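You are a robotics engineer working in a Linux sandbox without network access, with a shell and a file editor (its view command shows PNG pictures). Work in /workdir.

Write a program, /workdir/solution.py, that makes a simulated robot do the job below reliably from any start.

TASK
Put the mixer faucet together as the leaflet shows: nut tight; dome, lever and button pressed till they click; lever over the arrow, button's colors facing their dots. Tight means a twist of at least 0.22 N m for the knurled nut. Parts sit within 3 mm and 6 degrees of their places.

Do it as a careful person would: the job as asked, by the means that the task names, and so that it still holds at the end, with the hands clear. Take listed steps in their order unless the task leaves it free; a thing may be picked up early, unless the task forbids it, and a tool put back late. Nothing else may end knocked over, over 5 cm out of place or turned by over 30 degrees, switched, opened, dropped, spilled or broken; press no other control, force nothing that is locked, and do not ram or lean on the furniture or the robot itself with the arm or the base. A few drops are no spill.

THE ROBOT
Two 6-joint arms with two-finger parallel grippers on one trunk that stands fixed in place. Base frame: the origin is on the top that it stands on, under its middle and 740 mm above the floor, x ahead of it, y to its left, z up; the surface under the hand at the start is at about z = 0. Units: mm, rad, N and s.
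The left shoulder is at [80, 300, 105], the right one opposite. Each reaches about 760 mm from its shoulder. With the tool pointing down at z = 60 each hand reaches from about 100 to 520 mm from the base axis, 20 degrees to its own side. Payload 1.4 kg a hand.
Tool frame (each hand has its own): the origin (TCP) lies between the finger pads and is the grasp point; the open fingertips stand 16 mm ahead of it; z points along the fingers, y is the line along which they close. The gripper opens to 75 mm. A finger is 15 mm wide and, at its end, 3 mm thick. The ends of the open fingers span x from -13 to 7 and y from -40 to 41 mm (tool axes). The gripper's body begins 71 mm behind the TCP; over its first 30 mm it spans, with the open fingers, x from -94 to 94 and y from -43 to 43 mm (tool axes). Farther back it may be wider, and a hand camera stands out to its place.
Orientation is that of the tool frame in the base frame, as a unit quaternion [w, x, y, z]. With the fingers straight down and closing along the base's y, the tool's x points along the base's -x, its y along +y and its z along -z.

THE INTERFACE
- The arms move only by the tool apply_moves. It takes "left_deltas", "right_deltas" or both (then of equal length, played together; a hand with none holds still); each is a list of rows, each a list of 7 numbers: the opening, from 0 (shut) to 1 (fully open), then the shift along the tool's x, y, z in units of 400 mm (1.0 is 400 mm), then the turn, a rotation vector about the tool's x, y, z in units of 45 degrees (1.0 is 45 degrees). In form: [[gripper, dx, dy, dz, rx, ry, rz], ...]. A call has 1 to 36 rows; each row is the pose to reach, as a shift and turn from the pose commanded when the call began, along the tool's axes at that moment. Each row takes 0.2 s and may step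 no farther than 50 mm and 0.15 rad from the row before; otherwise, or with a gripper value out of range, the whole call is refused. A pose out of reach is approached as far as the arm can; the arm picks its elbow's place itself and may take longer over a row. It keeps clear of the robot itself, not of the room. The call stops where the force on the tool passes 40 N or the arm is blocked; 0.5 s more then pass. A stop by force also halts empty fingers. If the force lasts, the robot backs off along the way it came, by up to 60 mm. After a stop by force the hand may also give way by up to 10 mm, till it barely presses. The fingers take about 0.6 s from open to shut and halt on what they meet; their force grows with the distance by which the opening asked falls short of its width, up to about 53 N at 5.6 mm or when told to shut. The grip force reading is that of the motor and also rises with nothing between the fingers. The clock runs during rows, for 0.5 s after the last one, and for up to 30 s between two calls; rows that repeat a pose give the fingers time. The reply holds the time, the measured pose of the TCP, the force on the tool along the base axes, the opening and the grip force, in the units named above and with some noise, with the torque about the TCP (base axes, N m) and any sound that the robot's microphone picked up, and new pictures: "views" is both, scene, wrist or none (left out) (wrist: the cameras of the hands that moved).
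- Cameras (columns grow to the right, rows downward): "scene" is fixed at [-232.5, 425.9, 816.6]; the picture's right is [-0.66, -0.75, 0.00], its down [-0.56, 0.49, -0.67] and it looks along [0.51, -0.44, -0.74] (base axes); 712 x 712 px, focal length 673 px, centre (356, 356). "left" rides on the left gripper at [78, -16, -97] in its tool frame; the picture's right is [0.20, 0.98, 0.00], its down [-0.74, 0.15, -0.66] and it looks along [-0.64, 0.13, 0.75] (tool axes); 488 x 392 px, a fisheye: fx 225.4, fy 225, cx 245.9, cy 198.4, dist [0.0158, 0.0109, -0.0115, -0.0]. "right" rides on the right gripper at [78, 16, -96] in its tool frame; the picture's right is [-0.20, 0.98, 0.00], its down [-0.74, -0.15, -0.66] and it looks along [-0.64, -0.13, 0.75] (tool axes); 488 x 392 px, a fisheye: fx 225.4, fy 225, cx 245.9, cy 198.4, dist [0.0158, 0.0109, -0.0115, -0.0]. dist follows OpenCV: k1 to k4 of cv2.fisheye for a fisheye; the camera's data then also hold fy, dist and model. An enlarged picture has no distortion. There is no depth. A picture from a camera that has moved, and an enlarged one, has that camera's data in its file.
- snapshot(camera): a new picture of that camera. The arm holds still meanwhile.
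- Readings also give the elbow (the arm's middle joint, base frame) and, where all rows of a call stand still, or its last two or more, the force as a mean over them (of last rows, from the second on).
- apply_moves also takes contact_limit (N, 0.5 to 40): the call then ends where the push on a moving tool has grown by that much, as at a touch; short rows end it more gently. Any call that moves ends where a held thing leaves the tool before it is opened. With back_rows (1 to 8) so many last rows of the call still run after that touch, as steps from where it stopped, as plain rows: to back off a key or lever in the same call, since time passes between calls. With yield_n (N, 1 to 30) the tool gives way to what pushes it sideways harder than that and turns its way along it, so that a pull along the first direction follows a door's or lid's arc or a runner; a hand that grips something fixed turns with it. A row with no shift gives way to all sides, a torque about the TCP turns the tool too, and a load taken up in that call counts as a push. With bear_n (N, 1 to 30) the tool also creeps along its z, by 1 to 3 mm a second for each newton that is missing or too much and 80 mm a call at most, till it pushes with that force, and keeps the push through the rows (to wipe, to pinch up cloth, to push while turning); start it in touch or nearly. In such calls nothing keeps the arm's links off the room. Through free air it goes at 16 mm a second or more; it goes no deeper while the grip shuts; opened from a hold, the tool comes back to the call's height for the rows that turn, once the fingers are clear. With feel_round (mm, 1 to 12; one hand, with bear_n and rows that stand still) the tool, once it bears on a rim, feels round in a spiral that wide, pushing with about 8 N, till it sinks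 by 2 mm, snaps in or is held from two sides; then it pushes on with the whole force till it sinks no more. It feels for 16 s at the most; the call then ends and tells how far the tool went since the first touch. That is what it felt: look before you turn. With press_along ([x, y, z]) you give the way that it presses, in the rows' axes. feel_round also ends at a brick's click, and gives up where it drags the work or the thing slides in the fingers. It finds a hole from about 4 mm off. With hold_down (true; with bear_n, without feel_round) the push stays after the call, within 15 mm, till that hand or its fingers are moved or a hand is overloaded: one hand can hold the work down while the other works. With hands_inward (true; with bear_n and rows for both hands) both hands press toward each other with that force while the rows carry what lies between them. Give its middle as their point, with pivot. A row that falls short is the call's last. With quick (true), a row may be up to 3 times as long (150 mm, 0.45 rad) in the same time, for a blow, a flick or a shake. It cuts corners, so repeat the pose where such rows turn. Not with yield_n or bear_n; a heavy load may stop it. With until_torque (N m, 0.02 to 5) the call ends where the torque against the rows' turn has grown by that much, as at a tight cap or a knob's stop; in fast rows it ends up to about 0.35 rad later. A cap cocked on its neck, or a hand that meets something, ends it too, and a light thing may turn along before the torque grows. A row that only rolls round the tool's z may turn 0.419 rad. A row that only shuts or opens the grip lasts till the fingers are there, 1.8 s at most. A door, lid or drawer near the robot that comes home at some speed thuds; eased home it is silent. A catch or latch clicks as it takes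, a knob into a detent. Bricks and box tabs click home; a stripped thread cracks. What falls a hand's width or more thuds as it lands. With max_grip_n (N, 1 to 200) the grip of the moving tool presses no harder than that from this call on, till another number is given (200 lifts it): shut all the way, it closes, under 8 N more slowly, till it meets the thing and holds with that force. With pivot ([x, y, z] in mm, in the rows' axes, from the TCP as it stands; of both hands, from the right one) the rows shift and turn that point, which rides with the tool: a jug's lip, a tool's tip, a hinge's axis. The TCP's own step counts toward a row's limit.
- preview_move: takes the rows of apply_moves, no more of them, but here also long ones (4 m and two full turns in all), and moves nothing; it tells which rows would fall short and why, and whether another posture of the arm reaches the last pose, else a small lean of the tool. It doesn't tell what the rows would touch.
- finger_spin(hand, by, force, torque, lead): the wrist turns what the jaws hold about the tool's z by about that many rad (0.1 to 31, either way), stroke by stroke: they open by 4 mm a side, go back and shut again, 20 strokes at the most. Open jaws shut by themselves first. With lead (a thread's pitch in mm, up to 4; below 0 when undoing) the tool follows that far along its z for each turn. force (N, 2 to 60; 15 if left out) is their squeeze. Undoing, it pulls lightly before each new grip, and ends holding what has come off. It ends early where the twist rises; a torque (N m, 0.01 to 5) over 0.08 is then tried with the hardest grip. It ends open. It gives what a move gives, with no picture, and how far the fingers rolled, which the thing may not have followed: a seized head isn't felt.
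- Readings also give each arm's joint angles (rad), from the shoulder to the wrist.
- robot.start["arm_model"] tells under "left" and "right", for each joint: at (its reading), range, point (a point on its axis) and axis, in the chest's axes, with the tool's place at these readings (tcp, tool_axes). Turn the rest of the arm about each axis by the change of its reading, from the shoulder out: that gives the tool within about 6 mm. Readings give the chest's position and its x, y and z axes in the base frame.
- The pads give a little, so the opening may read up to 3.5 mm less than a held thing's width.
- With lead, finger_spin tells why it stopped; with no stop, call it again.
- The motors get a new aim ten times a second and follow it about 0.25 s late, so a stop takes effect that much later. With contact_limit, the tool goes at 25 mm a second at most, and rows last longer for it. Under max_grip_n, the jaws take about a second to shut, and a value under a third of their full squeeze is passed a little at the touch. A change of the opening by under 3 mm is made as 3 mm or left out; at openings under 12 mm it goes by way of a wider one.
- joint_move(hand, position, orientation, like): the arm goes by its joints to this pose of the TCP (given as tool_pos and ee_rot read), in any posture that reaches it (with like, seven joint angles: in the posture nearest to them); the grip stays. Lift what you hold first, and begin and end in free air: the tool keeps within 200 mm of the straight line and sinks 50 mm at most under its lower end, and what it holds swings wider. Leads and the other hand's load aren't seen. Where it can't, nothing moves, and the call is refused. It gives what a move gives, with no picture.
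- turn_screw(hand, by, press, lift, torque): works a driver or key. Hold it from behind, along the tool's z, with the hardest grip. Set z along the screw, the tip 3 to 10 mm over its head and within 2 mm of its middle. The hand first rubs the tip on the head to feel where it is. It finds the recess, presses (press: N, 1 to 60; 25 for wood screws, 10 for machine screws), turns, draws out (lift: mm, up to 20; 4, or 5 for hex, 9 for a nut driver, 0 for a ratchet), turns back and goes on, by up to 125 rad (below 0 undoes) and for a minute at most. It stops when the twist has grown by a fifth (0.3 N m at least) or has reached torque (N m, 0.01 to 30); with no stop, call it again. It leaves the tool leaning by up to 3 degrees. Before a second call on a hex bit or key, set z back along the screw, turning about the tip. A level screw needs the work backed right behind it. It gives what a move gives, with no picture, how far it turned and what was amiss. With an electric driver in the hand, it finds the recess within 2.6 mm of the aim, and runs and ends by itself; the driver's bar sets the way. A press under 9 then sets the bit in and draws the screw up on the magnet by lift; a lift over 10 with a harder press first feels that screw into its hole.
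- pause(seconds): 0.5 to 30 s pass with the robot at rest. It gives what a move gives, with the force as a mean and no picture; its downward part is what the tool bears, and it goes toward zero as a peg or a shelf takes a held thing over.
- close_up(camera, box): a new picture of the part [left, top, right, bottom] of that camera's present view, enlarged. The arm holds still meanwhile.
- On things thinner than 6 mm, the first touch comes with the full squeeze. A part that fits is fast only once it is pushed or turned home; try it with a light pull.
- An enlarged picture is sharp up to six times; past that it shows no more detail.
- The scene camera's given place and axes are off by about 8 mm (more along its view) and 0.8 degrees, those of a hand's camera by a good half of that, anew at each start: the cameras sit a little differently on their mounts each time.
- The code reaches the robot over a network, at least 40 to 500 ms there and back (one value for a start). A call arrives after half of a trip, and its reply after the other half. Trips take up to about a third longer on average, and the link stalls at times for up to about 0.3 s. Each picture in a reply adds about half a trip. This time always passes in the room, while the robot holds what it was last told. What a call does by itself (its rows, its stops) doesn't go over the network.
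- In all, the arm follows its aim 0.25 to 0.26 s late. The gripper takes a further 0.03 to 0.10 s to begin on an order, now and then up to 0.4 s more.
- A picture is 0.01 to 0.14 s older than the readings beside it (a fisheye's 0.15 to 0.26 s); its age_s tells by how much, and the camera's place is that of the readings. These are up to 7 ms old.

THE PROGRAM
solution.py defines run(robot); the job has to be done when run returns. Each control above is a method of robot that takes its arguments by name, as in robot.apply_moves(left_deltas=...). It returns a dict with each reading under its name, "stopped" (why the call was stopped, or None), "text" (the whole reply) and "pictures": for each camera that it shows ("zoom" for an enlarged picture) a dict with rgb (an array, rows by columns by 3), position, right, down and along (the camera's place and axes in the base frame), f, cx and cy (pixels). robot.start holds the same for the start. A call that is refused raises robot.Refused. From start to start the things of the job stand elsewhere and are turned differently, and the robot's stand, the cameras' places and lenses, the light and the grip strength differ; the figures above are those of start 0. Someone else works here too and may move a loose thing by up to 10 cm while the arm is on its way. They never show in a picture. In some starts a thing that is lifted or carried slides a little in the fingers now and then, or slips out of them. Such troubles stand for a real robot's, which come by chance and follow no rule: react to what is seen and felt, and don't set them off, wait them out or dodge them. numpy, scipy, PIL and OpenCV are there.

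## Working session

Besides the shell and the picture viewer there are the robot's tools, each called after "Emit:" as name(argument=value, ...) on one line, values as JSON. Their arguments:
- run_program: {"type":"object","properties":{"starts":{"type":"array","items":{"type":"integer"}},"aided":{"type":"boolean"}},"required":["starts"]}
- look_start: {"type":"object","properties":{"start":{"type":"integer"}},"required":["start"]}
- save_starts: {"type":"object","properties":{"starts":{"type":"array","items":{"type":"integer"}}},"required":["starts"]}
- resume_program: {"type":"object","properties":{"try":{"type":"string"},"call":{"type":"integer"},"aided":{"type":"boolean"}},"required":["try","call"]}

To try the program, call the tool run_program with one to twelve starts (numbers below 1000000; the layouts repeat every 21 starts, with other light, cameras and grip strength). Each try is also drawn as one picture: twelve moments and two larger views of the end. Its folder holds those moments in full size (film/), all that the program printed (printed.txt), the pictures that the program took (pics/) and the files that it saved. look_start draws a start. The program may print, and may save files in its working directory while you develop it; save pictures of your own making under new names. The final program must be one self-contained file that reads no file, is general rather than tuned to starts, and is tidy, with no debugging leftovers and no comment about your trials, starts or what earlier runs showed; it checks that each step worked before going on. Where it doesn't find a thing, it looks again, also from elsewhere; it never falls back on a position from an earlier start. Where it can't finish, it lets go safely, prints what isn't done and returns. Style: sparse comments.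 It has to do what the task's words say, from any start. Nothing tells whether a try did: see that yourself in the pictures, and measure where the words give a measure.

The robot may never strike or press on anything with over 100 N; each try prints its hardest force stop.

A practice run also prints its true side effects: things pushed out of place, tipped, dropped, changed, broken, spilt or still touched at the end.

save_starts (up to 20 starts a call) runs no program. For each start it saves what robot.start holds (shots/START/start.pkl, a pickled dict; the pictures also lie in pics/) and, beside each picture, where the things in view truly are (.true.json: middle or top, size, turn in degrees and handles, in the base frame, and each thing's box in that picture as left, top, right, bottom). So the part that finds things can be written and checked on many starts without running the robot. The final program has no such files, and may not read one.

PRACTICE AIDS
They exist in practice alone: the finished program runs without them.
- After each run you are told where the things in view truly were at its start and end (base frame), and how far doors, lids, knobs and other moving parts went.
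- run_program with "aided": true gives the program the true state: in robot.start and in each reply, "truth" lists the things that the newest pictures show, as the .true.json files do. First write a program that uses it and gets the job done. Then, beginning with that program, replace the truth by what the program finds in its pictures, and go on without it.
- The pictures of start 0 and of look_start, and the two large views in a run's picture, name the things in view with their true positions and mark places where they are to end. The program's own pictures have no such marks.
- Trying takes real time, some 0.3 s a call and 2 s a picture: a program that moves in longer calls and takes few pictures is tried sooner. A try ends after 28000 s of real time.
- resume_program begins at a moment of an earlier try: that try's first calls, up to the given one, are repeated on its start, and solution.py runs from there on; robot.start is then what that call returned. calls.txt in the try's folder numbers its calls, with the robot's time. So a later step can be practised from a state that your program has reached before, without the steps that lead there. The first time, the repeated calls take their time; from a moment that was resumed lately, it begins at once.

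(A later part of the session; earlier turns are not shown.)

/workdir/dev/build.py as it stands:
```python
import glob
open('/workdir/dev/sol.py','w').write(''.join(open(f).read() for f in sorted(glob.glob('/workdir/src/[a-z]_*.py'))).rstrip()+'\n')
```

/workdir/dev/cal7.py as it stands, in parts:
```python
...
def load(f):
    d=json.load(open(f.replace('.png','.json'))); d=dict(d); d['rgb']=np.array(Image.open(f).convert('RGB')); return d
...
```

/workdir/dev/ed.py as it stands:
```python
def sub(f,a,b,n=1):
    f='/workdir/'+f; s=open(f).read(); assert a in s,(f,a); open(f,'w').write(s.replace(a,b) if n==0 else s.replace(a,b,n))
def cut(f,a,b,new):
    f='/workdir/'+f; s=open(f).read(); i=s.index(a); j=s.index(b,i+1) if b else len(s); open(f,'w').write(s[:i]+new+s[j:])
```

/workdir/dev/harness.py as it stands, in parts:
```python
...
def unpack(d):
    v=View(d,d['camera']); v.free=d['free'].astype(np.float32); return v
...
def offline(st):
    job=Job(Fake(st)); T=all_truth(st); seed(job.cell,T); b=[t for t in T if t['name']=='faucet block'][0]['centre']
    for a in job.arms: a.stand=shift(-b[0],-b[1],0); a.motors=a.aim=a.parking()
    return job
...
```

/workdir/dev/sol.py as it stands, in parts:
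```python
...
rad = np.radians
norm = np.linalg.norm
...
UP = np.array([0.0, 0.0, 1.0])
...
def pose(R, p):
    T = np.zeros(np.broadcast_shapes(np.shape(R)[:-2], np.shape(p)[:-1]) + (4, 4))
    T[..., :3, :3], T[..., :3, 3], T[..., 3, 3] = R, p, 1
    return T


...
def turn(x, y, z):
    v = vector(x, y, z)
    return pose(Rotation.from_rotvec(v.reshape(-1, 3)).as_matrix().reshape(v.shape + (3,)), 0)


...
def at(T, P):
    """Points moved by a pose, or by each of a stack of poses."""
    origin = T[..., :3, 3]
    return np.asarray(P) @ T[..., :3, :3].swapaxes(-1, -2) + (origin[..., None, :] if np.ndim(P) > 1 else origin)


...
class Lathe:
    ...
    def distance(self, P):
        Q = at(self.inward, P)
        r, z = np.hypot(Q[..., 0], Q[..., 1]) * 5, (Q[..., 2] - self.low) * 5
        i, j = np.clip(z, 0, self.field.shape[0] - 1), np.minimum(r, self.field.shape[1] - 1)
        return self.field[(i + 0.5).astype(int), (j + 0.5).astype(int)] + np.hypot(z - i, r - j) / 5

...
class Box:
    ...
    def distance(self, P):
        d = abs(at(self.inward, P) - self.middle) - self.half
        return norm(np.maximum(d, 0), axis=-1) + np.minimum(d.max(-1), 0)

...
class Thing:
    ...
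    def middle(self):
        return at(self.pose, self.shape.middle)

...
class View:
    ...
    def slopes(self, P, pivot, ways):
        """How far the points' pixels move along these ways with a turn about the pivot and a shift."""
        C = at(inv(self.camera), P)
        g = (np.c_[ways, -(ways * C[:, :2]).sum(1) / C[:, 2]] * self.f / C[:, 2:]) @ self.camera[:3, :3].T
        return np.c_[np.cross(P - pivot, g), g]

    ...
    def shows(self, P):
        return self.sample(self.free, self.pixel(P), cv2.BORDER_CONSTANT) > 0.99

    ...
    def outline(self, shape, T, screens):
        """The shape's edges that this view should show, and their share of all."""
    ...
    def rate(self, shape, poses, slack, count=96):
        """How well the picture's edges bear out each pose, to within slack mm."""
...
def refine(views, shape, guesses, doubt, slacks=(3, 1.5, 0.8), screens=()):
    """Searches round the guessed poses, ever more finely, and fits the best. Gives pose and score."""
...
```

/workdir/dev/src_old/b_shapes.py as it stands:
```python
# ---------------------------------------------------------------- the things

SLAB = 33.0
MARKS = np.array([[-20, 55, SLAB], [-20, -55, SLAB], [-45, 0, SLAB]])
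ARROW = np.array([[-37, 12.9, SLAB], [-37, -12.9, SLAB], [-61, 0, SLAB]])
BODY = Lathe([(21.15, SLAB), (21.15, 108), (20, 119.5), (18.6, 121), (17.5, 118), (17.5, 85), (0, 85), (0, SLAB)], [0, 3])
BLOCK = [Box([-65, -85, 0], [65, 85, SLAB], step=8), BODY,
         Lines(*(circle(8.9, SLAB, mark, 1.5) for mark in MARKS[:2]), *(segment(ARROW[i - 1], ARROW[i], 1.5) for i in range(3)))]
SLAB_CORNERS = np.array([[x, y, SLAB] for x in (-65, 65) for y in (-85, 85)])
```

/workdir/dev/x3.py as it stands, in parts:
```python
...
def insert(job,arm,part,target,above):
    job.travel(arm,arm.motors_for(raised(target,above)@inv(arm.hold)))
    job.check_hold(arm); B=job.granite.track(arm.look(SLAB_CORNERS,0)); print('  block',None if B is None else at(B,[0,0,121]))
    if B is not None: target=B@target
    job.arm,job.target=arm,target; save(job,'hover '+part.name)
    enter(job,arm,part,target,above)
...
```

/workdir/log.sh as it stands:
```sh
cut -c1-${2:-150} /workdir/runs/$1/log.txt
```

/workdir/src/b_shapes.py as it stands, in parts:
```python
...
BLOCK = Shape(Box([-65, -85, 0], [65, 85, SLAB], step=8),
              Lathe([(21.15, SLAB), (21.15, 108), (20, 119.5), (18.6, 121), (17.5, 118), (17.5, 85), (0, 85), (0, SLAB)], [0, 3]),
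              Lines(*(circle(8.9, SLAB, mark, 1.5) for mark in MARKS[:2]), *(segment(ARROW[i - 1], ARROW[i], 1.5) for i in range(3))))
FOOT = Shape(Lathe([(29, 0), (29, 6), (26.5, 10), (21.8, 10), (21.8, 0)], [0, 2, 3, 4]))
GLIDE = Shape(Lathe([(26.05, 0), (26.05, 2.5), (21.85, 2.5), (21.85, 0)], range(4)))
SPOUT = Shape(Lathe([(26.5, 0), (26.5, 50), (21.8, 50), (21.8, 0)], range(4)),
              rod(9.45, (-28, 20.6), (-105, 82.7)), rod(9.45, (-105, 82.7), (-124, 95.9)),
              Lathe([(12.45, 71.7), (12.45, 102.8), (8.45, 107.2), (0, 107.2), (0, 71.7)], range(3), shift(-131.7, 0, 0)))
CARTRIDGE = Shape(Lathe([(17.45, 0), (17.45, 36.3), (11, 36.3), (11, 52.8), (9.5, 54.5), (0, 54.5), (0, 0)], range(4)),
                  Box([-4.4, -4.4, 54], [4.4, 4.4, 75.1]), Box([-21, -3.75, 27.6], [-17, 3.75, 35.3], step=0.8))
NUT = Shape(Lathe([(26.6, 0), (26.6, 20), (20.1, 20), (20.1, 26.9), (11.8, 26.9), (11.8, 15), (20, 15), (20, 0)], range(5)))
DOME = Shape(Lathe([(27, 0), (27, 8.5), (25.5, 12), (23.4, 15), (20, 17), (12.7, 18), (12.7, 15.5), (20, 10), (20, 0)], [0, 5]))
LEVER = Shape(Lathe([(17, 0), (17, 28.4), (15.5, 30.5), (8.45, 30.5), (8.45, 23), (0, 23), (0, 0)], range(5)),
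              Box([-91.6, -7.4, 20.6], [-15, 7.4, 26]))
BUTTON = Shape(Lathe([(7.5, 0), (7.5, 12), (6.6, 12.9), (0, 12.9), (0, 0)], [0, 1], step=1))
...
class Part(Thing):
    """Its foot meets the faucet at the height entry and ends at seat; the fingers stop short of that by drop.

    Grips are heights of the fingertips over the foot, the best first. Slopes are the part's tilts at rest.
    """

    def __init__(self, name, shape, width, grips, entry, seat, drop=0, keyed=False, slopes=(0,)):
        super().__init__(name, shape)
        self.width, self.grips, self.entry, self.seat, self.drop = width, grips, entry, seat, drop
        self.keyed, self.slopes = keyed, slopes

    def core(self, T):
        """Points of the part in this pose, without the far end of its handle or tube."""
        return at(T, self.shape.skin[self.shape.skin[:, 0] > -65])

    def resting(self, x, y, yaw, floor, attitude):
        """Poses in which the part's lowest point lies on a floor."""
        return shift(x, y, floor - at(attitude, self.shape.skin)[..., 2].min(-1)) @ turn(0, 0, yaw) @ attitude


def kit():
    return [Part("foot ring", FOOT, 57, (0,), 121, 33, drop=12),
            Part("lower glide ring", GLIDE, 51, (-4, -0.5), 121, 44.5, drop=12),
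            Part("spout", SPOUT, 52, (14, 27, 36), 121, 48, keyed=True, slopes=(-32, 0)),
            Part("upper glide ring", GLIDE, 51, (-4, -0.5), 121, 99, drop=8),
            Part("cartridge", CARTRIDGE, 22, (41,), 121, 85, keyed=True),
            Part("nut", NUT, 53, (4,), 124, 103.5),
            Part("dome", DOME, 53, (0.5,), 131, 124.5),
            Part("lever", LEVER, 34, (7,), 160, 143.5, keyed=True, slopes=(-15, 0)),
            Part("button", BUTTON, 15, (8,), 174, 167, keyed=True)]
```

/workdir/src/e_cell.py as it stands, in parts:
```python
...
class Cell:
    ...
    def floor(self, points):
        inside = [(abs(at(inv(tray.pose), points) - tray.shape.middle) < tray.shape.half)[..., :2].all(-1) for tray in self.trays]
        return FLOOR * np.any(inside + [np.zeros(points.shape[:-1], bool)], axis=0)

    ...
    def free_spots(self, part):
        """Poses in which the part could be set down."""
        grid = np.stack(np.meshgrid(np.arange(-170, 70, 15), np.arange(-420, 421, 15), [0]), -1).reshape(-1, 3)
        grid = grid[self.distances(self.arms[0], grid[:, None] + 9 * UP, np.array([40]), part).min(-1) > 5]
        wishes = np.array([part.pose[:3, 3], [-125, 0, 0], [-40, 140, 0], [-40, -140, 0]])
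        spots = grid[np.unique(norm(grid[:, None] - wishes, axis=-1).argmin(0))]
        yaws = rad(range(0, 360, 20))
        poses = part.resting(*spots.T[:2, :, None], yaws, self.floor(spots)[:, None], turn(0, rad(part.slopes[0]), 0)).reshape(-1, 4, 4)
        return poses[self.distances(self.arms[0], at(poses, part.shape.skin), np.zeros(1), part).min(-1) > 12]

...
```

Emit:
run_program(starts=[8,11,6], aided=true)

```text
start 8: the program ran to its end; ended at 208 s after 81 calls; force stops 0; side effects: none; picture: runs/028_start8/film.png
truly, at the start (base frame, mm): foot ring middle [148.0, 479.0, 6.0], turned -2.0 degrees; glide ring middle [297.0, 483.0, 15.0], turned -94.0 degrees; glide ring middle [291.0, 396.0, 15.0], turned -94.0 degrees; swivel spout middle [376.0, 405.0, 57.0], turned 176.0 degrees; valve cartridge middle [338.0, -151.0, 42.0], turned -52.0 degrees; knurled nut middle [369.0, -216.0, 18.0], turned -88.0 degrees; dome cover middle [386.0, -318.0, 13.0], turned 34.0 degrees; faucet lever middle [286.0, -271.0, 19.0], turned 2.0 degrees; hot and cold button middle [255.0, -160.0, 11.0], turned 66.0 degrees; parts tray middle [327.0, -217.0, 11.0], turned -88.0 degrees; parts tray middle [333.0, 393.0, 37.0], turned -94.0 degrees; faucet block middle [315.0, 87.0, 61.0], turned -90.0 degrees; leaflet middle [553.0, 40.0, 133.0], turned -93.0 degrees; parts tray middle [430.0, 410.0, -208.0], turned -90.0 degrees
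truly, at the end (base frame, mm): foot ring middle [148.0, 479.0, 6.0], turned -2.0 degrees; glide ring middle [297.0, 483.0, 15.0], turned -94.0 degrees; glide ring middle [291.0, 396.0, 15.0], turned -94.0 degrees; swivel spout middle [376.0, 405.0, 57.0], turned 176.0 degrees; valve cartridge middle [338.0, -151.0, 42.0], turned -52.0 degrees; knurled nut middle [369.0, -216.0, 18.0], turned -88.0 degrees; dome cover middle [386.0, -318.0, 13.0], turned 34.0 degrees; faucet lever middle [286.0, -271.0, 19.0], turned 2.0 degrees; hot and cold button middle [255.0, -160.0, 11.0], turned 66.0 degrees; parts tray middle [333.0, 393.0, 37.0], turned -94.0 degrees; parts tray middle [327.0, -217.0, 11.0], turned -88.0 degrees; faucet block middle [315.0, 87.0, 61.0], turned -90.0 degrees

start 11: the program ran to its end; ended at 204 s after 89 calls; force stops 0; side effects: none; picture: runs/028_start11/film.png
truly, at the start (base frame, mm): foot ring middle [191.0, 238.0, 6.0], turned 64.0 degrees; glide ring middle [282.0, 185.0, 15.0], turned -89.0 degrees; glide ring middle [283.0, 97.0, 15.0], turned -89.0 degrees; swivel spout middle [367.0, 114.0, 57.0], turned -179.0 degrees; valve cartridge middle [337.0, -415.0, 42.0], turned -2.0 degrees; knurled nut middle [374.0, -499.0, 18.0], turned -94.0 degrees; dome cover middle [369.0, -587.0, 13.0], turned -94.0 degrees; faucet lever middle [176.0, -557.0, 9.0], turned 7.0 degrees; hot and cold button middle [227.0, -431.0, 7.0], turned 62.0 degrees; parts tray middle [332.0, -496.0, 11.0], turned -94.0 degrees; parts tray middle [325.0, 98.0, 37.0], turned -89.0 degrees; leaflet middle [563.0, -55.0, 133.0], turned -95.0 degrees; faucet block middle [315.0, -163.0, 61.0], turned -90.0 degrees
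truly, at the end (base frame, mm): foot ring middle [191.0, 238.0, 6.0], turned 64.0 degrees; glide ring middle [282.0, 185.0, 15.0], turned -89.0 degrees; glide ring middle [283.0, 97.0, 15.0], turned -89.0 degrees; swivel spout middle [367.0, 114.0, 57.0], turned -179.0 degrees; valve cartridge middle [337.0, -415.0, 42.0], turned -2.0 degrees; knurled nut middle [374.0, -499.0, 18.0], turned -94.0 degrees; dome cover middle [369.0, -587.0, 13.0], turned -94.0 degrees; faucet lever middle [176.0, -557.0, 9.0], turned 7.0 degrees; hot and cold button middle [227.0, -431.0, 7.0], turned 62.0 degrees; parts tray middle [325.0, 98.0, 37.0], turned -89.0 degrees; parts tray middle [332.0, -496.0, 11.0], turned -94.0 degrees; faucet block middle [315.0, -163.0, 61.0], turned -90.0 degrees

start 6: the program ran to its end; ended at 206 s after 77 calls; force stops 0; side effects: none; picture: runs/028_start6/film.png
truly, at the start (base frame, mm): foot ring middle [121.0, 91.0, 6.0], turned 37.0 degrees; glide ring middle [293.0, 283.0, 15.0], turned -90.0 degrees; glide ring middle [293.0, 195.0, 15.0], turned -90.0 degrees; swivel spout middle [441.0, 289.0, 27.0], turned 123.0 degrees; valve cartridge middle [316.0, -322.0, 42.0], turned 164.0 degrees; knurled nut middle [374.0, -400.0, 18.0], turned -87.0 degrees; dome cover middle [379.0, -488.0, 13.0], turned -87.0 degrees; faucet lever middle [246.0, -481.0, 17.0], turned 76.0 degrees; hot and cold button middle [195.0, -383.0, 7.0], turned 147.0 degrees; parts tray middle [335.0, 196.0, 37.0], turned -90.0 degrees; parts tray middle [332.0, -402.0, 11.0], turned -87.0 degrees; leaflet middle [559.0, -48.0, 133.0], turned -91.0 degrees; faucet block middle [315.0, -113.0, 61.0], turned -90.0 degrees
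truly, at the end (base frame, mm): foot ring middle [121.0, 91.0, 6.0], turned 37.0 degrees; glide ring middle [293.0, 283.0, 15.0], turned -90.0 degrees; glide ring middle [293.0, 195.0, 15.0], turned -90.0 degrees; swivel spout middle [441.0, 289.0, 27.0], turned 123.0 degrees; valve cartridge middle [316.0, -322.0, 42.0], turned 164.0 degrees; knurled nut middle [374.0, -400.0, 18.0], turned -87.0 degrees; dome cover middle [379.0, -488.0, 13.0], turned -87.0 degrees; faucet lever middle [246.0, -481.0, 17.0], turned 76.0 degrees; hot and cold button middle [195.0, -383.0, 7.0], turned 147.0 degrees; parts tray middle [335.0, 196.0, 37.0], turned -90.0 degrees; parts tray middle [332.0, -402.0, 11.0], turned -87.0 degrees; faucet block middle [315.0, -113.0, 61.0], turned -90.0 degrees
```

```bash
cd /workdir; ./log.sh 028_start11; ./log.sh 028_start6 | head -14; cat > dev/t1.py <<'E'
from harness import *
d=pickle.load(open(sys.argv[1]+'/tiles.pkl','rb'))
ims=[cv2.resize(np.where(p['free'][...,None],p['rgb'],p['rgb']//2),(320,320),interpolation=cv2.INTER_AREA) for p,_ in d]
ims+=[ims[0]*0]*(-len(ims)%6)
cv2.imwrite('/tmp/m1.png',np.vstack([np.hstack(ims[i:i+6]) for i in range(0,len(ims),6)])[...,::-1])
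E
cd dev; python3 t1.py ../runs/028_start6
```

```text
block [ 316.95 -163.34    0.  ] yaw 0.3 tilt 0.0 7
left arm calibrated to 0.4 mm
right arm calibrated to 0.3 mm
== CKPT call 52 t=110.9 real=98 wait=84 pics=25 calibrated
40 390 left dist 280.0 elev 61.0 zoom 1.68 130.1
-130 390 left dist 277.0 elev 75.0 zoom 1.18 132.6
40 200 left dist 283.0 elev 68.0 zoom 1.33 135.4
-130 200 left dist 276.0 elev 63.0 zoom 1.59 139.2
-130 0 left dist 304.0 elev 65.0 zoom 1.61 149.2
40 -200 right dist 296.0 elev 64.0 zoom 1.4 157.8
-130 -200 no camera gets a view
40 -390 right dist 280.0 elev 64.0 zoom 1.38 160.9
-130 -390 right dist 287.0 elev 66.0 zoom 1.66 163.5
== CKPT call 71 t=163.5 real=148 wait=133 pics=33 tiles
40 -390 right dist 283.0 elev 47.0 zoom 1.39 169.5
-130 -390 right dist 280.0 elev 45.0 zoom 1.36 172.6
40 -200 right dist 277.0 elev 42.0 zoom 1.23 177.4
-130 -200 no camera gets a view
-130 0 right dist 276.0 elev 46.0 zoom 1.22 180.8
40 200 left dist 294.0 elev 46.0 zoom 1.27 191.5
-130 200 left dist 283.0 elev 48.0 zoom 1.41 195.9
40 390 left dist 277.0 elev 45.0 zoom 1.45 201.6
-130 390 left dist 278.0 elev 69.0 zoom 1.52 204.0
block [297.17 -94.49   0.  ] yaw 0.1 tilt 0.0 0
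left arm calibrated to 0.4 mm
right arm calibrated to 0.2 mm
== CKPT call 45 t=112.0 real=88 wait=75 pics=22 calibrated
40 390 left dist 288.0 elev 64.0 zoom 1.52 131.1
-130 390 no camera gets a view
40 200 left dist 283.0 elev 65.0 zoom 1.32 135.4
-130 200 left dist 287.0 elev 67.0 zoom 1.32 138.5
-130 0 left dist 313.0 elev 69.0 zoom 1.31 142.4
40 -200 right dist 282.0 elev 67.0 zoom 1.48 154.0
-130 -200 no camera gets a view
40 -390 right dist 278.0 elev 62.0 zoom 1.36 158.3
-130 -390 right dist 281.0 elev 67.0 zoom 1.47 167.0
== CKPT call 61 t=167.0 real=134 wait=121 pics=29 tiles
```

View /tmp/m1.png

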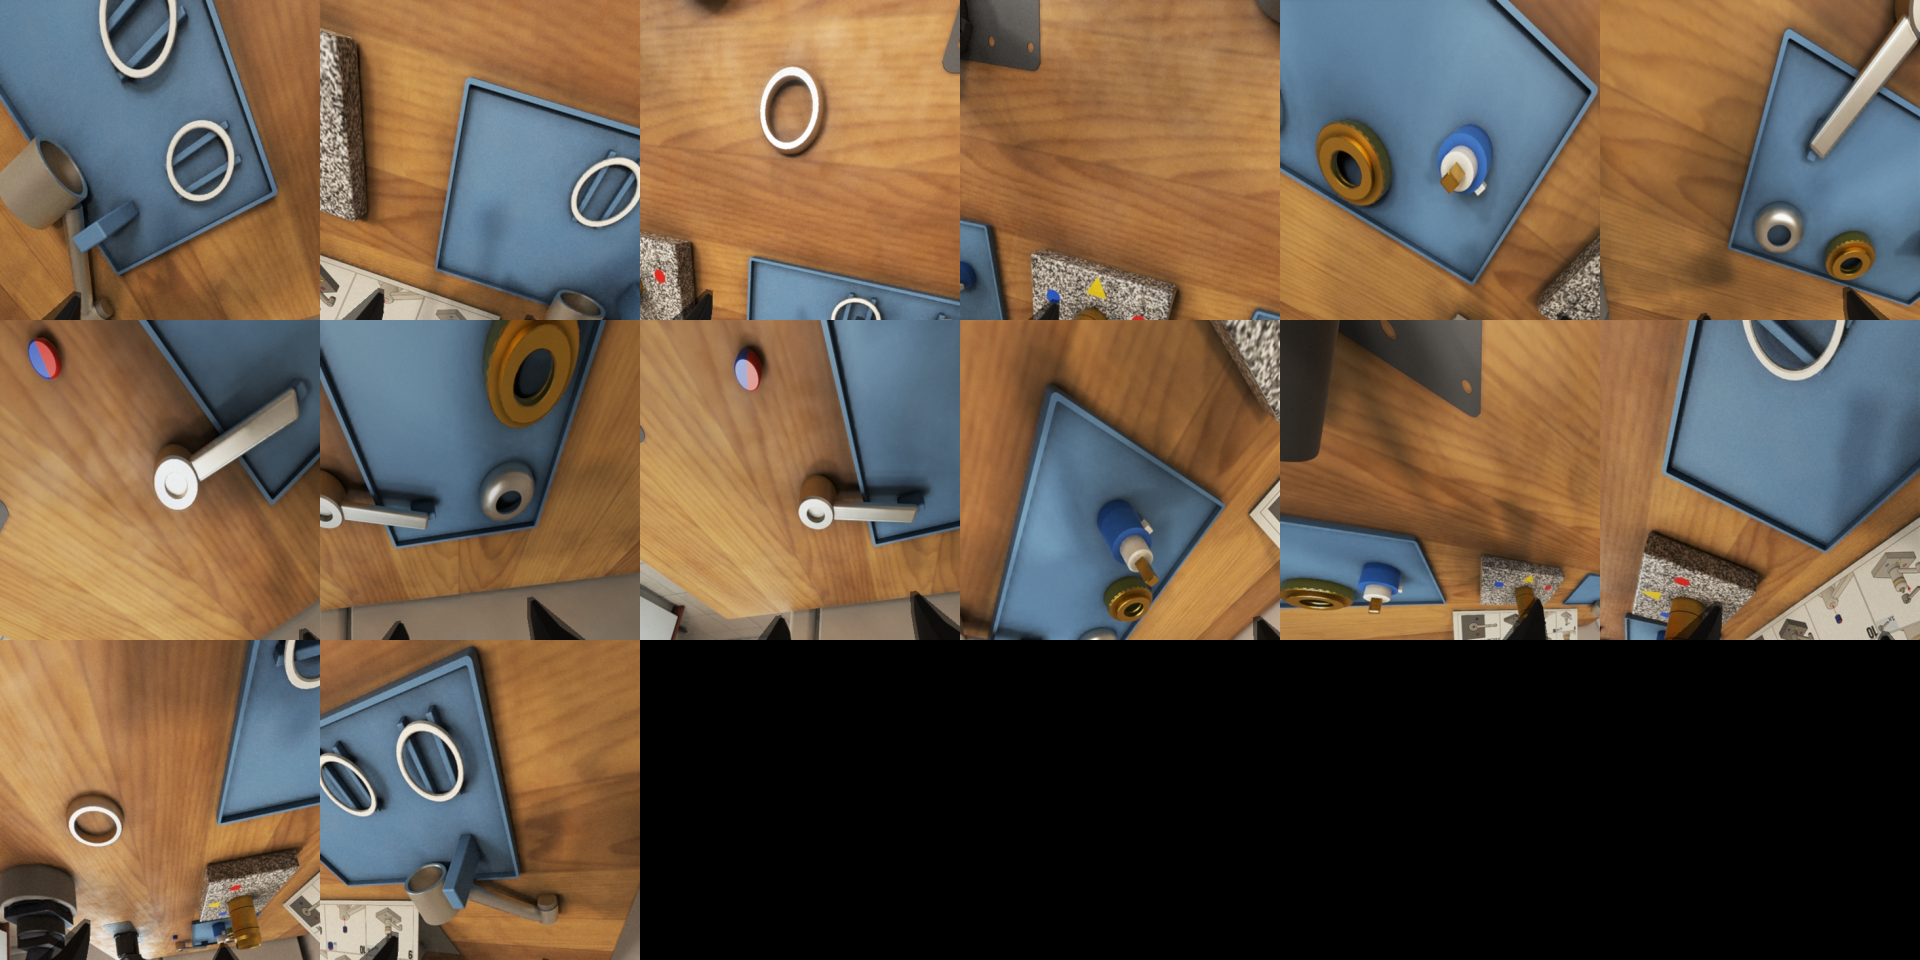

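```bash
cd /workdir/dev; cat > t2.py <<'E'
from harness import *
def load(run):
    st=int(run.split('start')[-1]); job=offline(st); d=pickle.load(open(f'/workdir/runs/{run}/tiles.pkl','rb'))
    return job,[unpack(p) for p,_ in d]
for run in sys.argv[1:]:
    job,views=load(run); c=job.cell
    for p in c.trays+job.parts:
        if p.pose is None: continue
        o=f'{p.name[:12]:12} {p.pose[:3,3].round()}'
        for v in views:
            if v.shows(p.middle()[None])[0]:
                T,s=refine([v],p.shape,p.pose,[.02,.02,.05,3,3,1]); d=(T-p.pose)[:3,3]
                o+=f' | {d[0]:.1f} {d[1]:.1f} {d[2]:.1f} s{s:.2f} r{v.rate(p.shape,T[None],3)[0]:.2f}'
        print(o)
E
time python3 t2.py 028_start8 028_start11 028_start6
```

```text
tray         [  12. -304.    0.] | 2.0 0.3 1.4 s0.67 r0.50 | 0.2 -1.5 2.3 s0.54 r0.44 | 1.3 0.6 1.2 s0.60 r0.49 | -1.0 5.7 0.7 s0.56 r0.43
tray         [ 18. 306.   0.] | 2.3 3.4 -1.3 s0.46 r0.45 | 0.1 -3.2 0.8 s0.50 r0.33 | 0.1 -1.9 -0.3 s0.50 r0.35 | 1.1 -0.2 0.4 s0.52 r0.48
tray         [115. 323.   0.] | -3.8 -11.9 -1.0 s0.30 r0.20 | -4.3 -1.5 -1.2 s0.29 r0.16 | 9.0 -2.9 2.2 s0.38 r0.10 | -7.7 -0.8 -0.2 s0.22 r0.15 | -2.8 0.5 -2.5 s0.26 r0.17 | -3.1 -8.2 -1.2 s0.20 r0.21
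foot ring    [-167.  392.    1.] | -0.8 0.8 -2.2 s0.72 r0.94 | 5.8 -4.3 -3.2 s0.74 r0.43 | -1.1 -7.5 1.3 s0.60 r0.49 | -0.5 2.1 -2.5 s0.69 r0.87
lower glide  [-18. 396.  14.] | 1.0 0.4 -0.2 s0.86 r0.94 | 0.2 0.8 -0.2 s0.78 r0.83 | 0.8 1.7 -0.2 s0.71 r0.52 | 0.4 0.1 0.1 s0.82 r0.94 | 0.3 1.5 -1.1 s0.76 r0.93
spout        [ 57. 259.   3.] | -0.3 -1.7 -0.1 s0.77 r0.77 | -0.1 -3.3 0.2 s0.81 r0.65 | -3.9 -3.3 -0.6 s0.83 r0.21 | -2.4 -2.9 0.5 s0.85 r0.66 | -0.5 -1.5 -0.3 s0.75 r0.75
upper glide  [-24. 309.  14.] | -0.1 -0.5 -0.6 s0.95 r0.94 | 0.1 -2.2 -0.4 s0.88 r0.94 | -0.1 -1.0 -0.3 s0.79 r0.73 | -0.7 -0.4 0.6 s0.77 r0.93 | -0.0 0.7 -2.1 s0.75 r0.60
cartridge    [  24. -237.    4.] | -0.2 0.7 1.1 s0.91 r0.78 | -0.8 3.2 -0.9 s0.86 r0.77
nut          [  54. -303.    5.] | -1.0 1.2 1.4 s0.77 r0.82 | -0.8 -1.7 0.2 s0.70 r0.93 | 0.3 1.5 0.2 s0.69 r0.82 | -2.5 2.1 -0.0 s0.72 r0.89
dome         [  71. -405.    4.] | -1.6 -1.2 1.1 s0.57 r0.91 | -3.2 0.8 2.3 s0.62 r0.80
lever        [ -30. -321.    4.] | 0.4 -0.6 -0.6 s0.55 r0.86 | 0.6 0.8 -0.1 s0.67 r0.76
button       [ -60. -247.    5.] | 0.2 1.4 -1.4 s0.69 r0.91 | 3.8 1.5 -0.4 s0.55 r0.85 | -0.4 3.6 -2.4 s0.69 r0.90 | 3.4 0.0 -0.5 s0.79 r0.73
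tray         [  17. -333.    0.] | 0.8 0.1 1.2 s0.74 r0.46 | 0.1 0.8 1.8 s0.66 r0.65 | 2.6 0.1 -0.1 s0.55 r0.63 | 5.2 -1.5 -1.3 s0.59 r0.54 | 2.8 4.7 -0.6 s0.58 r0.46
tray         [ 10. 261.   0.] | 1.3 -1.2 1.2 s0.50 r0.48 | 3.5 -1.9 -1.0 s0.62 r0.27 | -0.9 1.1 -3.2 s0.52 r0.48 | 1.7 -1.7 -1.1 s0.50 r0.45 | 5.9 3.0 -1.9 s0.45 r0.31
foot ring    [-124.  401.    1.] | 0.9 -0.5 -1.2 s0.63 r0.85 | -1.7 -3.5 -1.5 s0.71 r0.36 | 2.2 0.0 -3.2 s0.69 r0.91
lower glide  [-33. 348.  14.] | 2.0 -2.0 -0.7 s0.73 r0.63 | 0.5 -1.1 0.3 s0.89 r0.93 | -2.0 -1.8 -0.8 s0.74 r0.75 | 2.3 0.9 -1.0 s0.86 r0.94 | 1.3 -0.7 -0.3 s0.81 r0.93
spout        [ 53. 218.   3.] | 0.2 -3.1 1.7 s0.77 r0.66 | 0.1 -2.4 0.3 s0.82 r0.79 | 6.8 1.8 -2.2 s0.79 r0.37
upper glide  [-32. 260.  14.] | 1.0 -1.4 -0.9 s0.87 r0.66 | 1.0 -1.6 -0.1 s0.96 r0.94 | 0.5 -1.4 -0.7 s0.75 r0.94 | -2.6 -3.5 0.7 s0.72 r0.88 | 0.6 -0.9 0.0 s0.81 r0.94 | 0.8 -0.9 -0.9 s0.77 r0.66
cartridge    [  22. -250.    4.] | 0.2 0.3 -0.6 s0.85 r0.80 | 2.0 2.1 -1.5 s0.84 r0.74
nut          [  59. -336.    5.] | -0.9 0.1 0.8 s0.77 r0.94 | -0.6 1.6 0.4 s0.68 r0.84 | 1.7 -0.1 -1.7 s0.71 r0.83 | 0.3 2.0 0.3 s0.69 r0.84
dome         [  54. -424.    4.] | 0.3 -1.0 -2.7 s0.64 r0.88 | 4.1 1.7 -2.9 s0.58 r0.79 | -2.8 1.4 0.9 s0.83 r0.87
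lever        [-144. -354.    3.] | 2.4 -0.0 0.6 s0.59 r0.33 | 1.2 0.0 -2.0 s0.77 r0.80 | 2.0 -0.3 -1.5 s0.84 r0.80
button       [ -88. -268.    1.] | 0.2 -0.2 -1.6 s0.67 r0.82 | 0.0 0.4 -0.4 s0.72 r0.58
tray         [ 20. 309.   0.] | -2.3 -1.2 -0.3 s0.44 r0.52 | -0.2 -1.6 -0.3 s0.61 r0.32 | 2.7 -1.2 1.6 s0.53 r0.32 | 2.6 -0.8 -0.2 s0.57 r0.49
tray         [  17. -289.    0.] | 1.5 0.6 0.2 s0.64 r0.48 | 1.3 -0.6 1.9 s0.62 r0.56 | 2.4 0.4 -1.3 s0.46 r0.51 | 2.8 0.3 0.1 s0.57 r0.53 | 4.0 2.2 0.2 s0.62 r0.41 | 1.3 5.4 -0.2 s0.52 r0.39
foot ring    [-194.  204.    1.] | -0.7 -0.9 -0.8 s0.72 r0.88 | 1.2 2.9 -1.0 s0.75 r0.88
lower glide  [-22. 396.  14.] | 0.5 -2.9 -0.4 s0.92 r0.93 | 1.3 -0.9 0.2 s0.81 r0.93
spout        [ 73. 368.  76.] | 11.7 -2.5 1.9 s0.25 r0.21 | -15.0 0.5 -0.6 s0.30 r0.26
upper glide  [-22. 308.  14.] | 1.0 -3.2 -0.9 s0.78 r0.64 | -0.1 -1.0 -1.1 s0.86 r0.90 | 2.0 -0.8 0.4 s0.81 r0.85
cartridge    [   1. -211.    4.] | 0.7 -0.1 0.2 s0.91 r0.77 | 1.1 0.3 -1.1 s0.80 r0.78 | 2.0 0.9 0.2 s0.91 r0.62 | 1.7 5.1 -3.3 s0.69 r0.34
nut          [  59. -287.    5.] | -0.0 1.4 1.1 s0.71 r0.94 | -0.5 -1.5 0.2 s0.72 r0.87 | -0.4 -0.1 -0.7 s0.69 r0.74 | 0.6 2.0 -0.6 s0.70 r0.81 | -0.5 3.0 0.4 s0.71 r0.70 | 1.7 6.8 -3.6 s0.52 r0.19
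dome         [  64. -375.    4.] | -0.5 -0.6 0.9 s0.68 r0.86 | 0.3 -0.8 -0.9 s0.64 r0.87 | 2.7 -7.5 3.4 s0.47 r0.27
lever        [-106. -359.    3.] | 0.2 -1.3 -2.5 s0.61 r0.47 | -0.6 -2.3 -3.2 s0.66 r0.86 | 1.1 0.1 -1.3 s0.74 r0.59 | -1.5 -2.5 -2.3 s0.65 r0.76 | -1.2 -2.8 0.8 s0.52 r0.49
button       [-120. -270.    1.] | -1.0 -2.1 0.4 s0.77 r0.87 | -2.2 -2.6 -2.6 s0.62 r0.91 | 0.9 7.2 -3.9 s0.64 r0.47
real	0m46.281s
user	0m45.808s
sys	0m0.466s
```

```bash
cd /workdir/dev; cat > /tmp/e.py <<'E'
import sys; sys.path.insert(0,'/workdir/dev')
from ed import *
sub('src/b_shapes.py','Grips are heights of the fingertips over the foot, the best first. Slopes are the part\'s tilts at rest.','Grips are heights of the fingertips over the foot, the best first. Rests are rolls and pitches at rest, in degrees.')
sub('src/b_shapes.py','keyed=False, slopes=(0,)):','keyed=False, rests=((0, 0),)):')
sub('src/b_shapes.py','self.keyed, self.slopes = keyed, slopes','self.keyed, self.rests = keyed, [turn(rad(roll), 0, 0) @ turn(0, rad(pitch), 0) for roll, pitch in rests]')
cut('src/b_shapes.py','def kit():',None,'''def kit():
    sideways = (85, 0), (-85, 0)
    any_way = (0, 0), (90, 0), (-90, 0), (0, 90), (0, -90)
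    return [Part("foot ring", FOOT, 57, (0,), 121, 33, drop=12),
            Part("lower glide ring", GLIDE, 51, (-4, -0.5), 121, 44.5, drop=12),
            Part("spout", SPOUT, 52, (14, 27, 36), 121, 48, keyed=True, rests=((0, -30), (0, 0), *sideways)),
            Part("upper glide ring", GLIDE, 51, (-4, -0.5), 121, 99, drop=8),
            Part("cartridge", CARTRIDGE, 22, (41,), 121, 85, keyed=True, rests=any_way),
            Part("nut", NUT, 53, (4,), 124, 103.5, rests=any_way[:2]),
            Part("dome", DOME, 53, (0.5,), 131, 124.5),
            Part("lever", LEVER, 34, (7,), 160, 143.5, keyed=True, rests=((0, -15), (0, 0), *sideways)),
            Part("button", BUTTON, 15, (8,), 174, 167, keyed=True, rests=any_way)]


''')
sub('src/e_cell.py','turn(0, rad(part.slopes[0]), 0)','part.rests[0]')
E
python3 /tmp/e.py; python3 build.py
cat > t3.py <<'E'
from harness import *
def load(run):
    st=int(run.split('start')[-1]); job=offline(st); d=pickle.load(open(f'/workdir/runs/{run}/tiles.pkl','rb'))
    return job,[unpack(p) for p,_ in d]
TABLE=np.stack(np.meshgrid(np.arange(-250,170,4.),np.arange(-540,540,4.),[0]),-1).reshape(-1,3)
def sightings(c,view,part):
    spots=TABLE[view.shows(TABLE+[0,0,15])]
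    spots=spots[(norm(spots-view.eye,axis=1)<520)&(BLOCK.distance(spots+10*UP,20)>5)]
    if not len(spots): return []
    n=len(spots)*(1+int(norm(part.shape.half[:2])/8)*part.keyed)
    out=[]
    for rest in part.rests:
        x,y,_=spots[np.arange(n)%len(spots)].T
        poses=part.resting(x,y,c.dice.uniform(0,2*np.pi,n),c.floor(spots)[np.arange(n)%len(spots)],rest)
        poses=poses[np.argsort(-view.rate(part.shape,poses,5,24))[:600]]
        out.append(poses)
    poses=np.concatenate(out); s=view.rate(part.shape,poses,4); found=[]
    for _ in range(3):
        k=s.argmax(); near=norm(at(poses,part.shape.middle)-at(poses[k],part.shape.middle),axis=1)<25
        found.append((s[k],view,poses[near][np.argsort(-s[near])[:12]])); s=np.where(near,0,s)
    return found
for run in sys.argv[1:]:
    job,views=load(run); c=job.cell; c.trays=c.trays[:2]
    for p in job.parts[:3]+job.parts[4:]:
        t=time.time(); C=sorted([x for v in views[:9] for x in sightings(c,v,p)],key=lambda x:-x[0])[:7]; t1=time.time()-t; o=''
        for r,v,G in C:
            T,s=refine([v],p.shape,G,[.08,.08,.1,2.5,2.5,3]); m=at(T,p.shape.middle)
            q=min(job.parts,key=lambda q:norm(q.middle()-m)); d=norm(q.middle()-m); P,_,sh=v.outline(p.shape,T,())
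            o+=f" | {'OK' if q.shape is p.shape and d<14 else q.name[:5] if d<60 else '-'} r{r:.2f} s{s:.2f} R{v.rate(p.shape,T[None],1.5)[0]:.2f}"
        print(f'{p.name[:6]:6} {t1:.1f}s',o)
E
time python3 t3.py 028_start8 028_start11 028_start6
```

```text
foot r 3.4s  | OK r0.92 s0.71 R0.93 | nut r0.89 s0.63 R0.81 | lower r0.86 s0.64 R0.70 | dome r0.82 s0.41 R0.74 | upper r0.81 s0.60 R0.76 | nut r0.78 s0.52 R0.76 | dome r0.76 s0.39 R0.63
lower  0.7s  | foot  r0.93 s0.77 R0.91 | OK r0.88 s0.88 R0.92 | dome r0.84 s0.50 R0.78 | nut r0.82 s0.58 R0.83 | OK r0.82 s0.77 R0.84 | OK r0.80 s0.89 R0.95 | nut r0.79 s0.54 R0.76
spout  9.9s  | OK r0.65 s0.77 R0.71 | OK r0.64 s0.81 R0.60 | - r0.54 s0.60 R0.47 | spout r0.53 s0.61 R0.45 | - r0.47 s0.43 R0.50 | upper r0.46 s0.42 R0.46 | - r0.46 s0.80 R0.50
cartri 4.1s  | OK r0.59 s0.90 R0.79 | OK r0.57 s0.87 R0.81 | nut r0.45 s0.37 R0.36 | dome r0.43 s0.46 R0.39 | cartr r0.43 s0.42 R0.51 | - r0.43 s0.53 R0.34 | - r0.43 s0.66 R0.49
nut    1.3s  | OK r0.90 s0.70 R0.86 | OK r0.84 s0.73 R0.88 | OK r0.81 s0.68 R0.76 | foot  r0.81 s0.49 R0.76 | OK r0.78 s0.75 R0.74 | dome r0.72 s0.44 R0.68 | dome r0.68 s0.45 R0.60
dome   0.4s  | nut r0.88 s0.60 R0.91 | OK r0.87 s0.71 R0.87 | OK r0.87 s0.63 R0.78 | foot  r0.81 s0.59 R0.78 | nut r0.78 s0.49 R0.67 | nut r0.77 s0.57 R0.75 | nut r0.72 s0.47 R0.66
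lever  4.9s  | butto r0.76 s0.36 R0.76 | lower r0.68 s0.38 R0.66 | dome r0.64 s0.54 R0.66 | - r0.64 s0.58 R0.64 | spout r0.63 s0.43 R0.66 | lower r0.61 s0.33 R0.64 | - r0.60 s0.54 R0.61
button 1.9s  | OK r0.80 s0.78 R0.94 | OK r0.76 s0.63 R0.86 | lever r0.75 s0.70 R0.80 | OK r0.72 s0.75 R0.87 | cartr r0.70 s0.44 R0.62 | lever r0.62 s0.68 R0.74 | nut r0.62 s0.41 R0.62
foot r 3.4s  | OK r0.92 s0.63 R0.78 | dome r0.84 s0.44 R0.67 | nut r0.84 s0.63 R0.81 | lower r0.82 s0.75 R0.76 | upper r0.78 s0.66 R0.75 | upper r0.71 s0.56 R0.73 | - r0.68 s0.43 R0.63
lower  0.6s  | nut r0.90 s0.61 R0.88 | OK r0.88 s0.89 R0.90 | dome r0.87 s0.43 R0.71 | foot  r0.86 s0.86 R0.88 | OK r0.83 s0.75 R0.94 | dome r0.83 s0.44 R0.67 | OK r0.81 s0.95 R0.95
spout  6.8s  | OK r0.55 s0.78 R0.61 | - r0.50 s0.54 R0.42 | - r0.50 s0.40 R0.34 | - r0.50 s0.56 R0.47 | spout r0.49 s0.62 R0.41 | nut r0.48 s0.23 R0.40 | - r0.47 s0.46 R0.39
cartri 2.7s  | OK r0.71 s0.86 R0.78 | upper r0.47 s0.34 R0.54 | lever r0.47 s0.41 R0.44 | foot  r0.45 s0.42 R0.47 | lower r0.45 s0.51 R0.39 | lower r0.41 s0.58 R0.43 | dome r0.40 s0.31 R0.37
nut    1.6s  | OK r0.89 s0.78 R0.91 | OK r0.82 s0.70 R0.75 | foot  r0.80 s0.59 R0.71 | dome r0.70 s0.40 R0.65 | - r0.67 s0.55 R0.75 | upper r0.66 s0.60 R0.74 | dome r0.65 s0.39 R0.55
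dome   0.8s  | OK r0.91 s0.66 R0.83 | nut r0.90 s0.57 R0.92 | OK r0.77 s0.68 R0.76 | nut r0.74 s0.53 R0.60 | lower r0.64 s0.60 R0.60 | foot  r0.64 s0.59 R0.66 | upper r0.63 s0.45 R0.65
lever  3.7s  | - r0.76 s0.43 R0.78 | OK r0.75 s0.78 R0.82 | - r0.69 s0.42 R0.75 | butto r0.69 s0.41 R0.64 | butto r0.68 s0.40 R0.61 | - r0.67 s0.40 R0.63 | upper r0.66 s0.40 R0.65
button 1.5s  | OK r0.68 s0.77 R0.74 | upper r0.63 s0.63 R0.66 | upper r0.62 s0.70 R0.67 | lower r0.61 s0.68 R0.64 | upper r0.59 s0.74 R0.64 | lever r0.58 s0.59 R0.67 | - r0.58 s0.56 R0.52
foot r 3.0s  | OK r0.91 s0.66 R0.83 | dome r0.87 s0.45 R0.72 | lower r0.81 s0.57 R0.72 | nut r0.80 s0.64 R0.63 | nut r0.79 s0.50 R0.69 | upper r0.79 s0.61 R0.66 | dome r0.79 s0.44 R0.63
lower  0.6s  | foot  r0.91 s0.75 R0.91 | OK r0.90 s0.92 R0.94 | nut r0.89 s0.48 R0.73 | dome r0.88 s0.48 R0.75 | OK r0.87 s0.87 R0.90 | nut r0.85 s0.63 R0.73 | dome r0.70 s0.44 R0.63
spout  7.0s  | - r0.46 s0.33 R0.35 | spout r0.45 s0.48 R0.34 | OK r0.45 s0.61 R0.55 | - r0.45 s0.38 R0.39 | - r0.44 s0.49 R0.46 | - r0.44 s0.53 R0.28 | - r0.44 s0.36 R0.39
cartri 3.2s  | OK r0.62 s0.88 R0.74 | lower r0.53 s0.39 R0.53 | spout r0.46 s0.49 R0.45 | upper r0.42 s0.47 R0.45 | nut r0.40 s0.40 R0.34 | nut r0.39 s0.34 R0.33 | - r0.38 s0.59 R0.31
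nut    1.2s  | OK r0.88 s0.74 R0.80 | OK r0.81 s0.71 R0.90 | foot  r0.73 s0.49 R0.70 | dome r0.71 s0.42 R0.66 | OK r0.68 s0.69 R0.72 | lower r0.67 s0.48 R0.65 | upper r0.64 s0.51 R0.56
dome   0.2s  | OK r0.89 s0.71 R0.79 | nut r0.85 s0.58 R0.69 | nut r0.79 s0.46 R0.75 | OK r0.78 s0.67 R0.85 | foot  r0.73 s0.64 R0.68 | upper r0.67 s0.39 R0.59 | lower r0.66 s0.41 R0.71
lever  4.4s  | cartr r0.70 s0.41 R0.68 | lower r0.69 s0.39 R0.72 | lower r0.67 s0.52 R0.76 | - r0.67 s0.34 R0.68 | dome r0.64 s0.50 R0.57 | OK r0.64 s0.61 R0.82 | - r0.64 s0.57 R0.75
button 1.6s  | OK r0.86 s0.71 R0.89 | OK r0.84 s0.78 R0.83 | lower r0.65 s0.60 R0.66 | - r0.64 s0.63 R0.64 | cartr r0.62 s0.58 R0.62 | lower r0.56 s0.59 R0.59 | nut r0.54 s0.54 R0.44
real	1m41.468s
user	1m40.469s
sys	0m0.935s
```

```bash
cd /workdir/dev; cat > t4.py <<'E'
from harness import *
rows=[]
for run,ks in (('028_start8',(0,2,3,5,6,7)),('028_start11',(0,1,2,5,6,7)),('028_start6',(0,2,4,5,6,13))):
    d=pickle.load(open(f'/workdir/runs/{run}/tiles.pkl','rb')); a=[];b=[]
    for k in ks:
        rgb=d[k][0]['rgb']; L=np.log(cv2.GaussianBlur(rgb,(0,0),1.2)+6.)
        u=L[...,0]-L[...,2]; v=L[...,1]-(L[...,0]+L[...,2])/2
        a.append(cv2.resize(rgb,(300,300),interpolation=cv2.INTER_AREA))
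        H,_,_=np.histogram2d(v.ravel(),u.ravel(),(300,300),((-.6,.6),(-2,2.5)))
        im=cv2.applyColorMap(np.uint8(np.clip(np.log1p(H)*36,0,255)),cv2.COLORMAP_JET)[...,::-1].copy()
        for x in (-1,0,1,2): im[:,int((x+2)/4.5*300)]=255
        im[150]=255; b.append(im)
    rows+=[np.hstack(a),np.hstack(b)]
cv2.imwrite('/tmp/m1.png',np.vstack(rows)[...,::-1])
E
python3 t4.py
```

```text
(no output)
```

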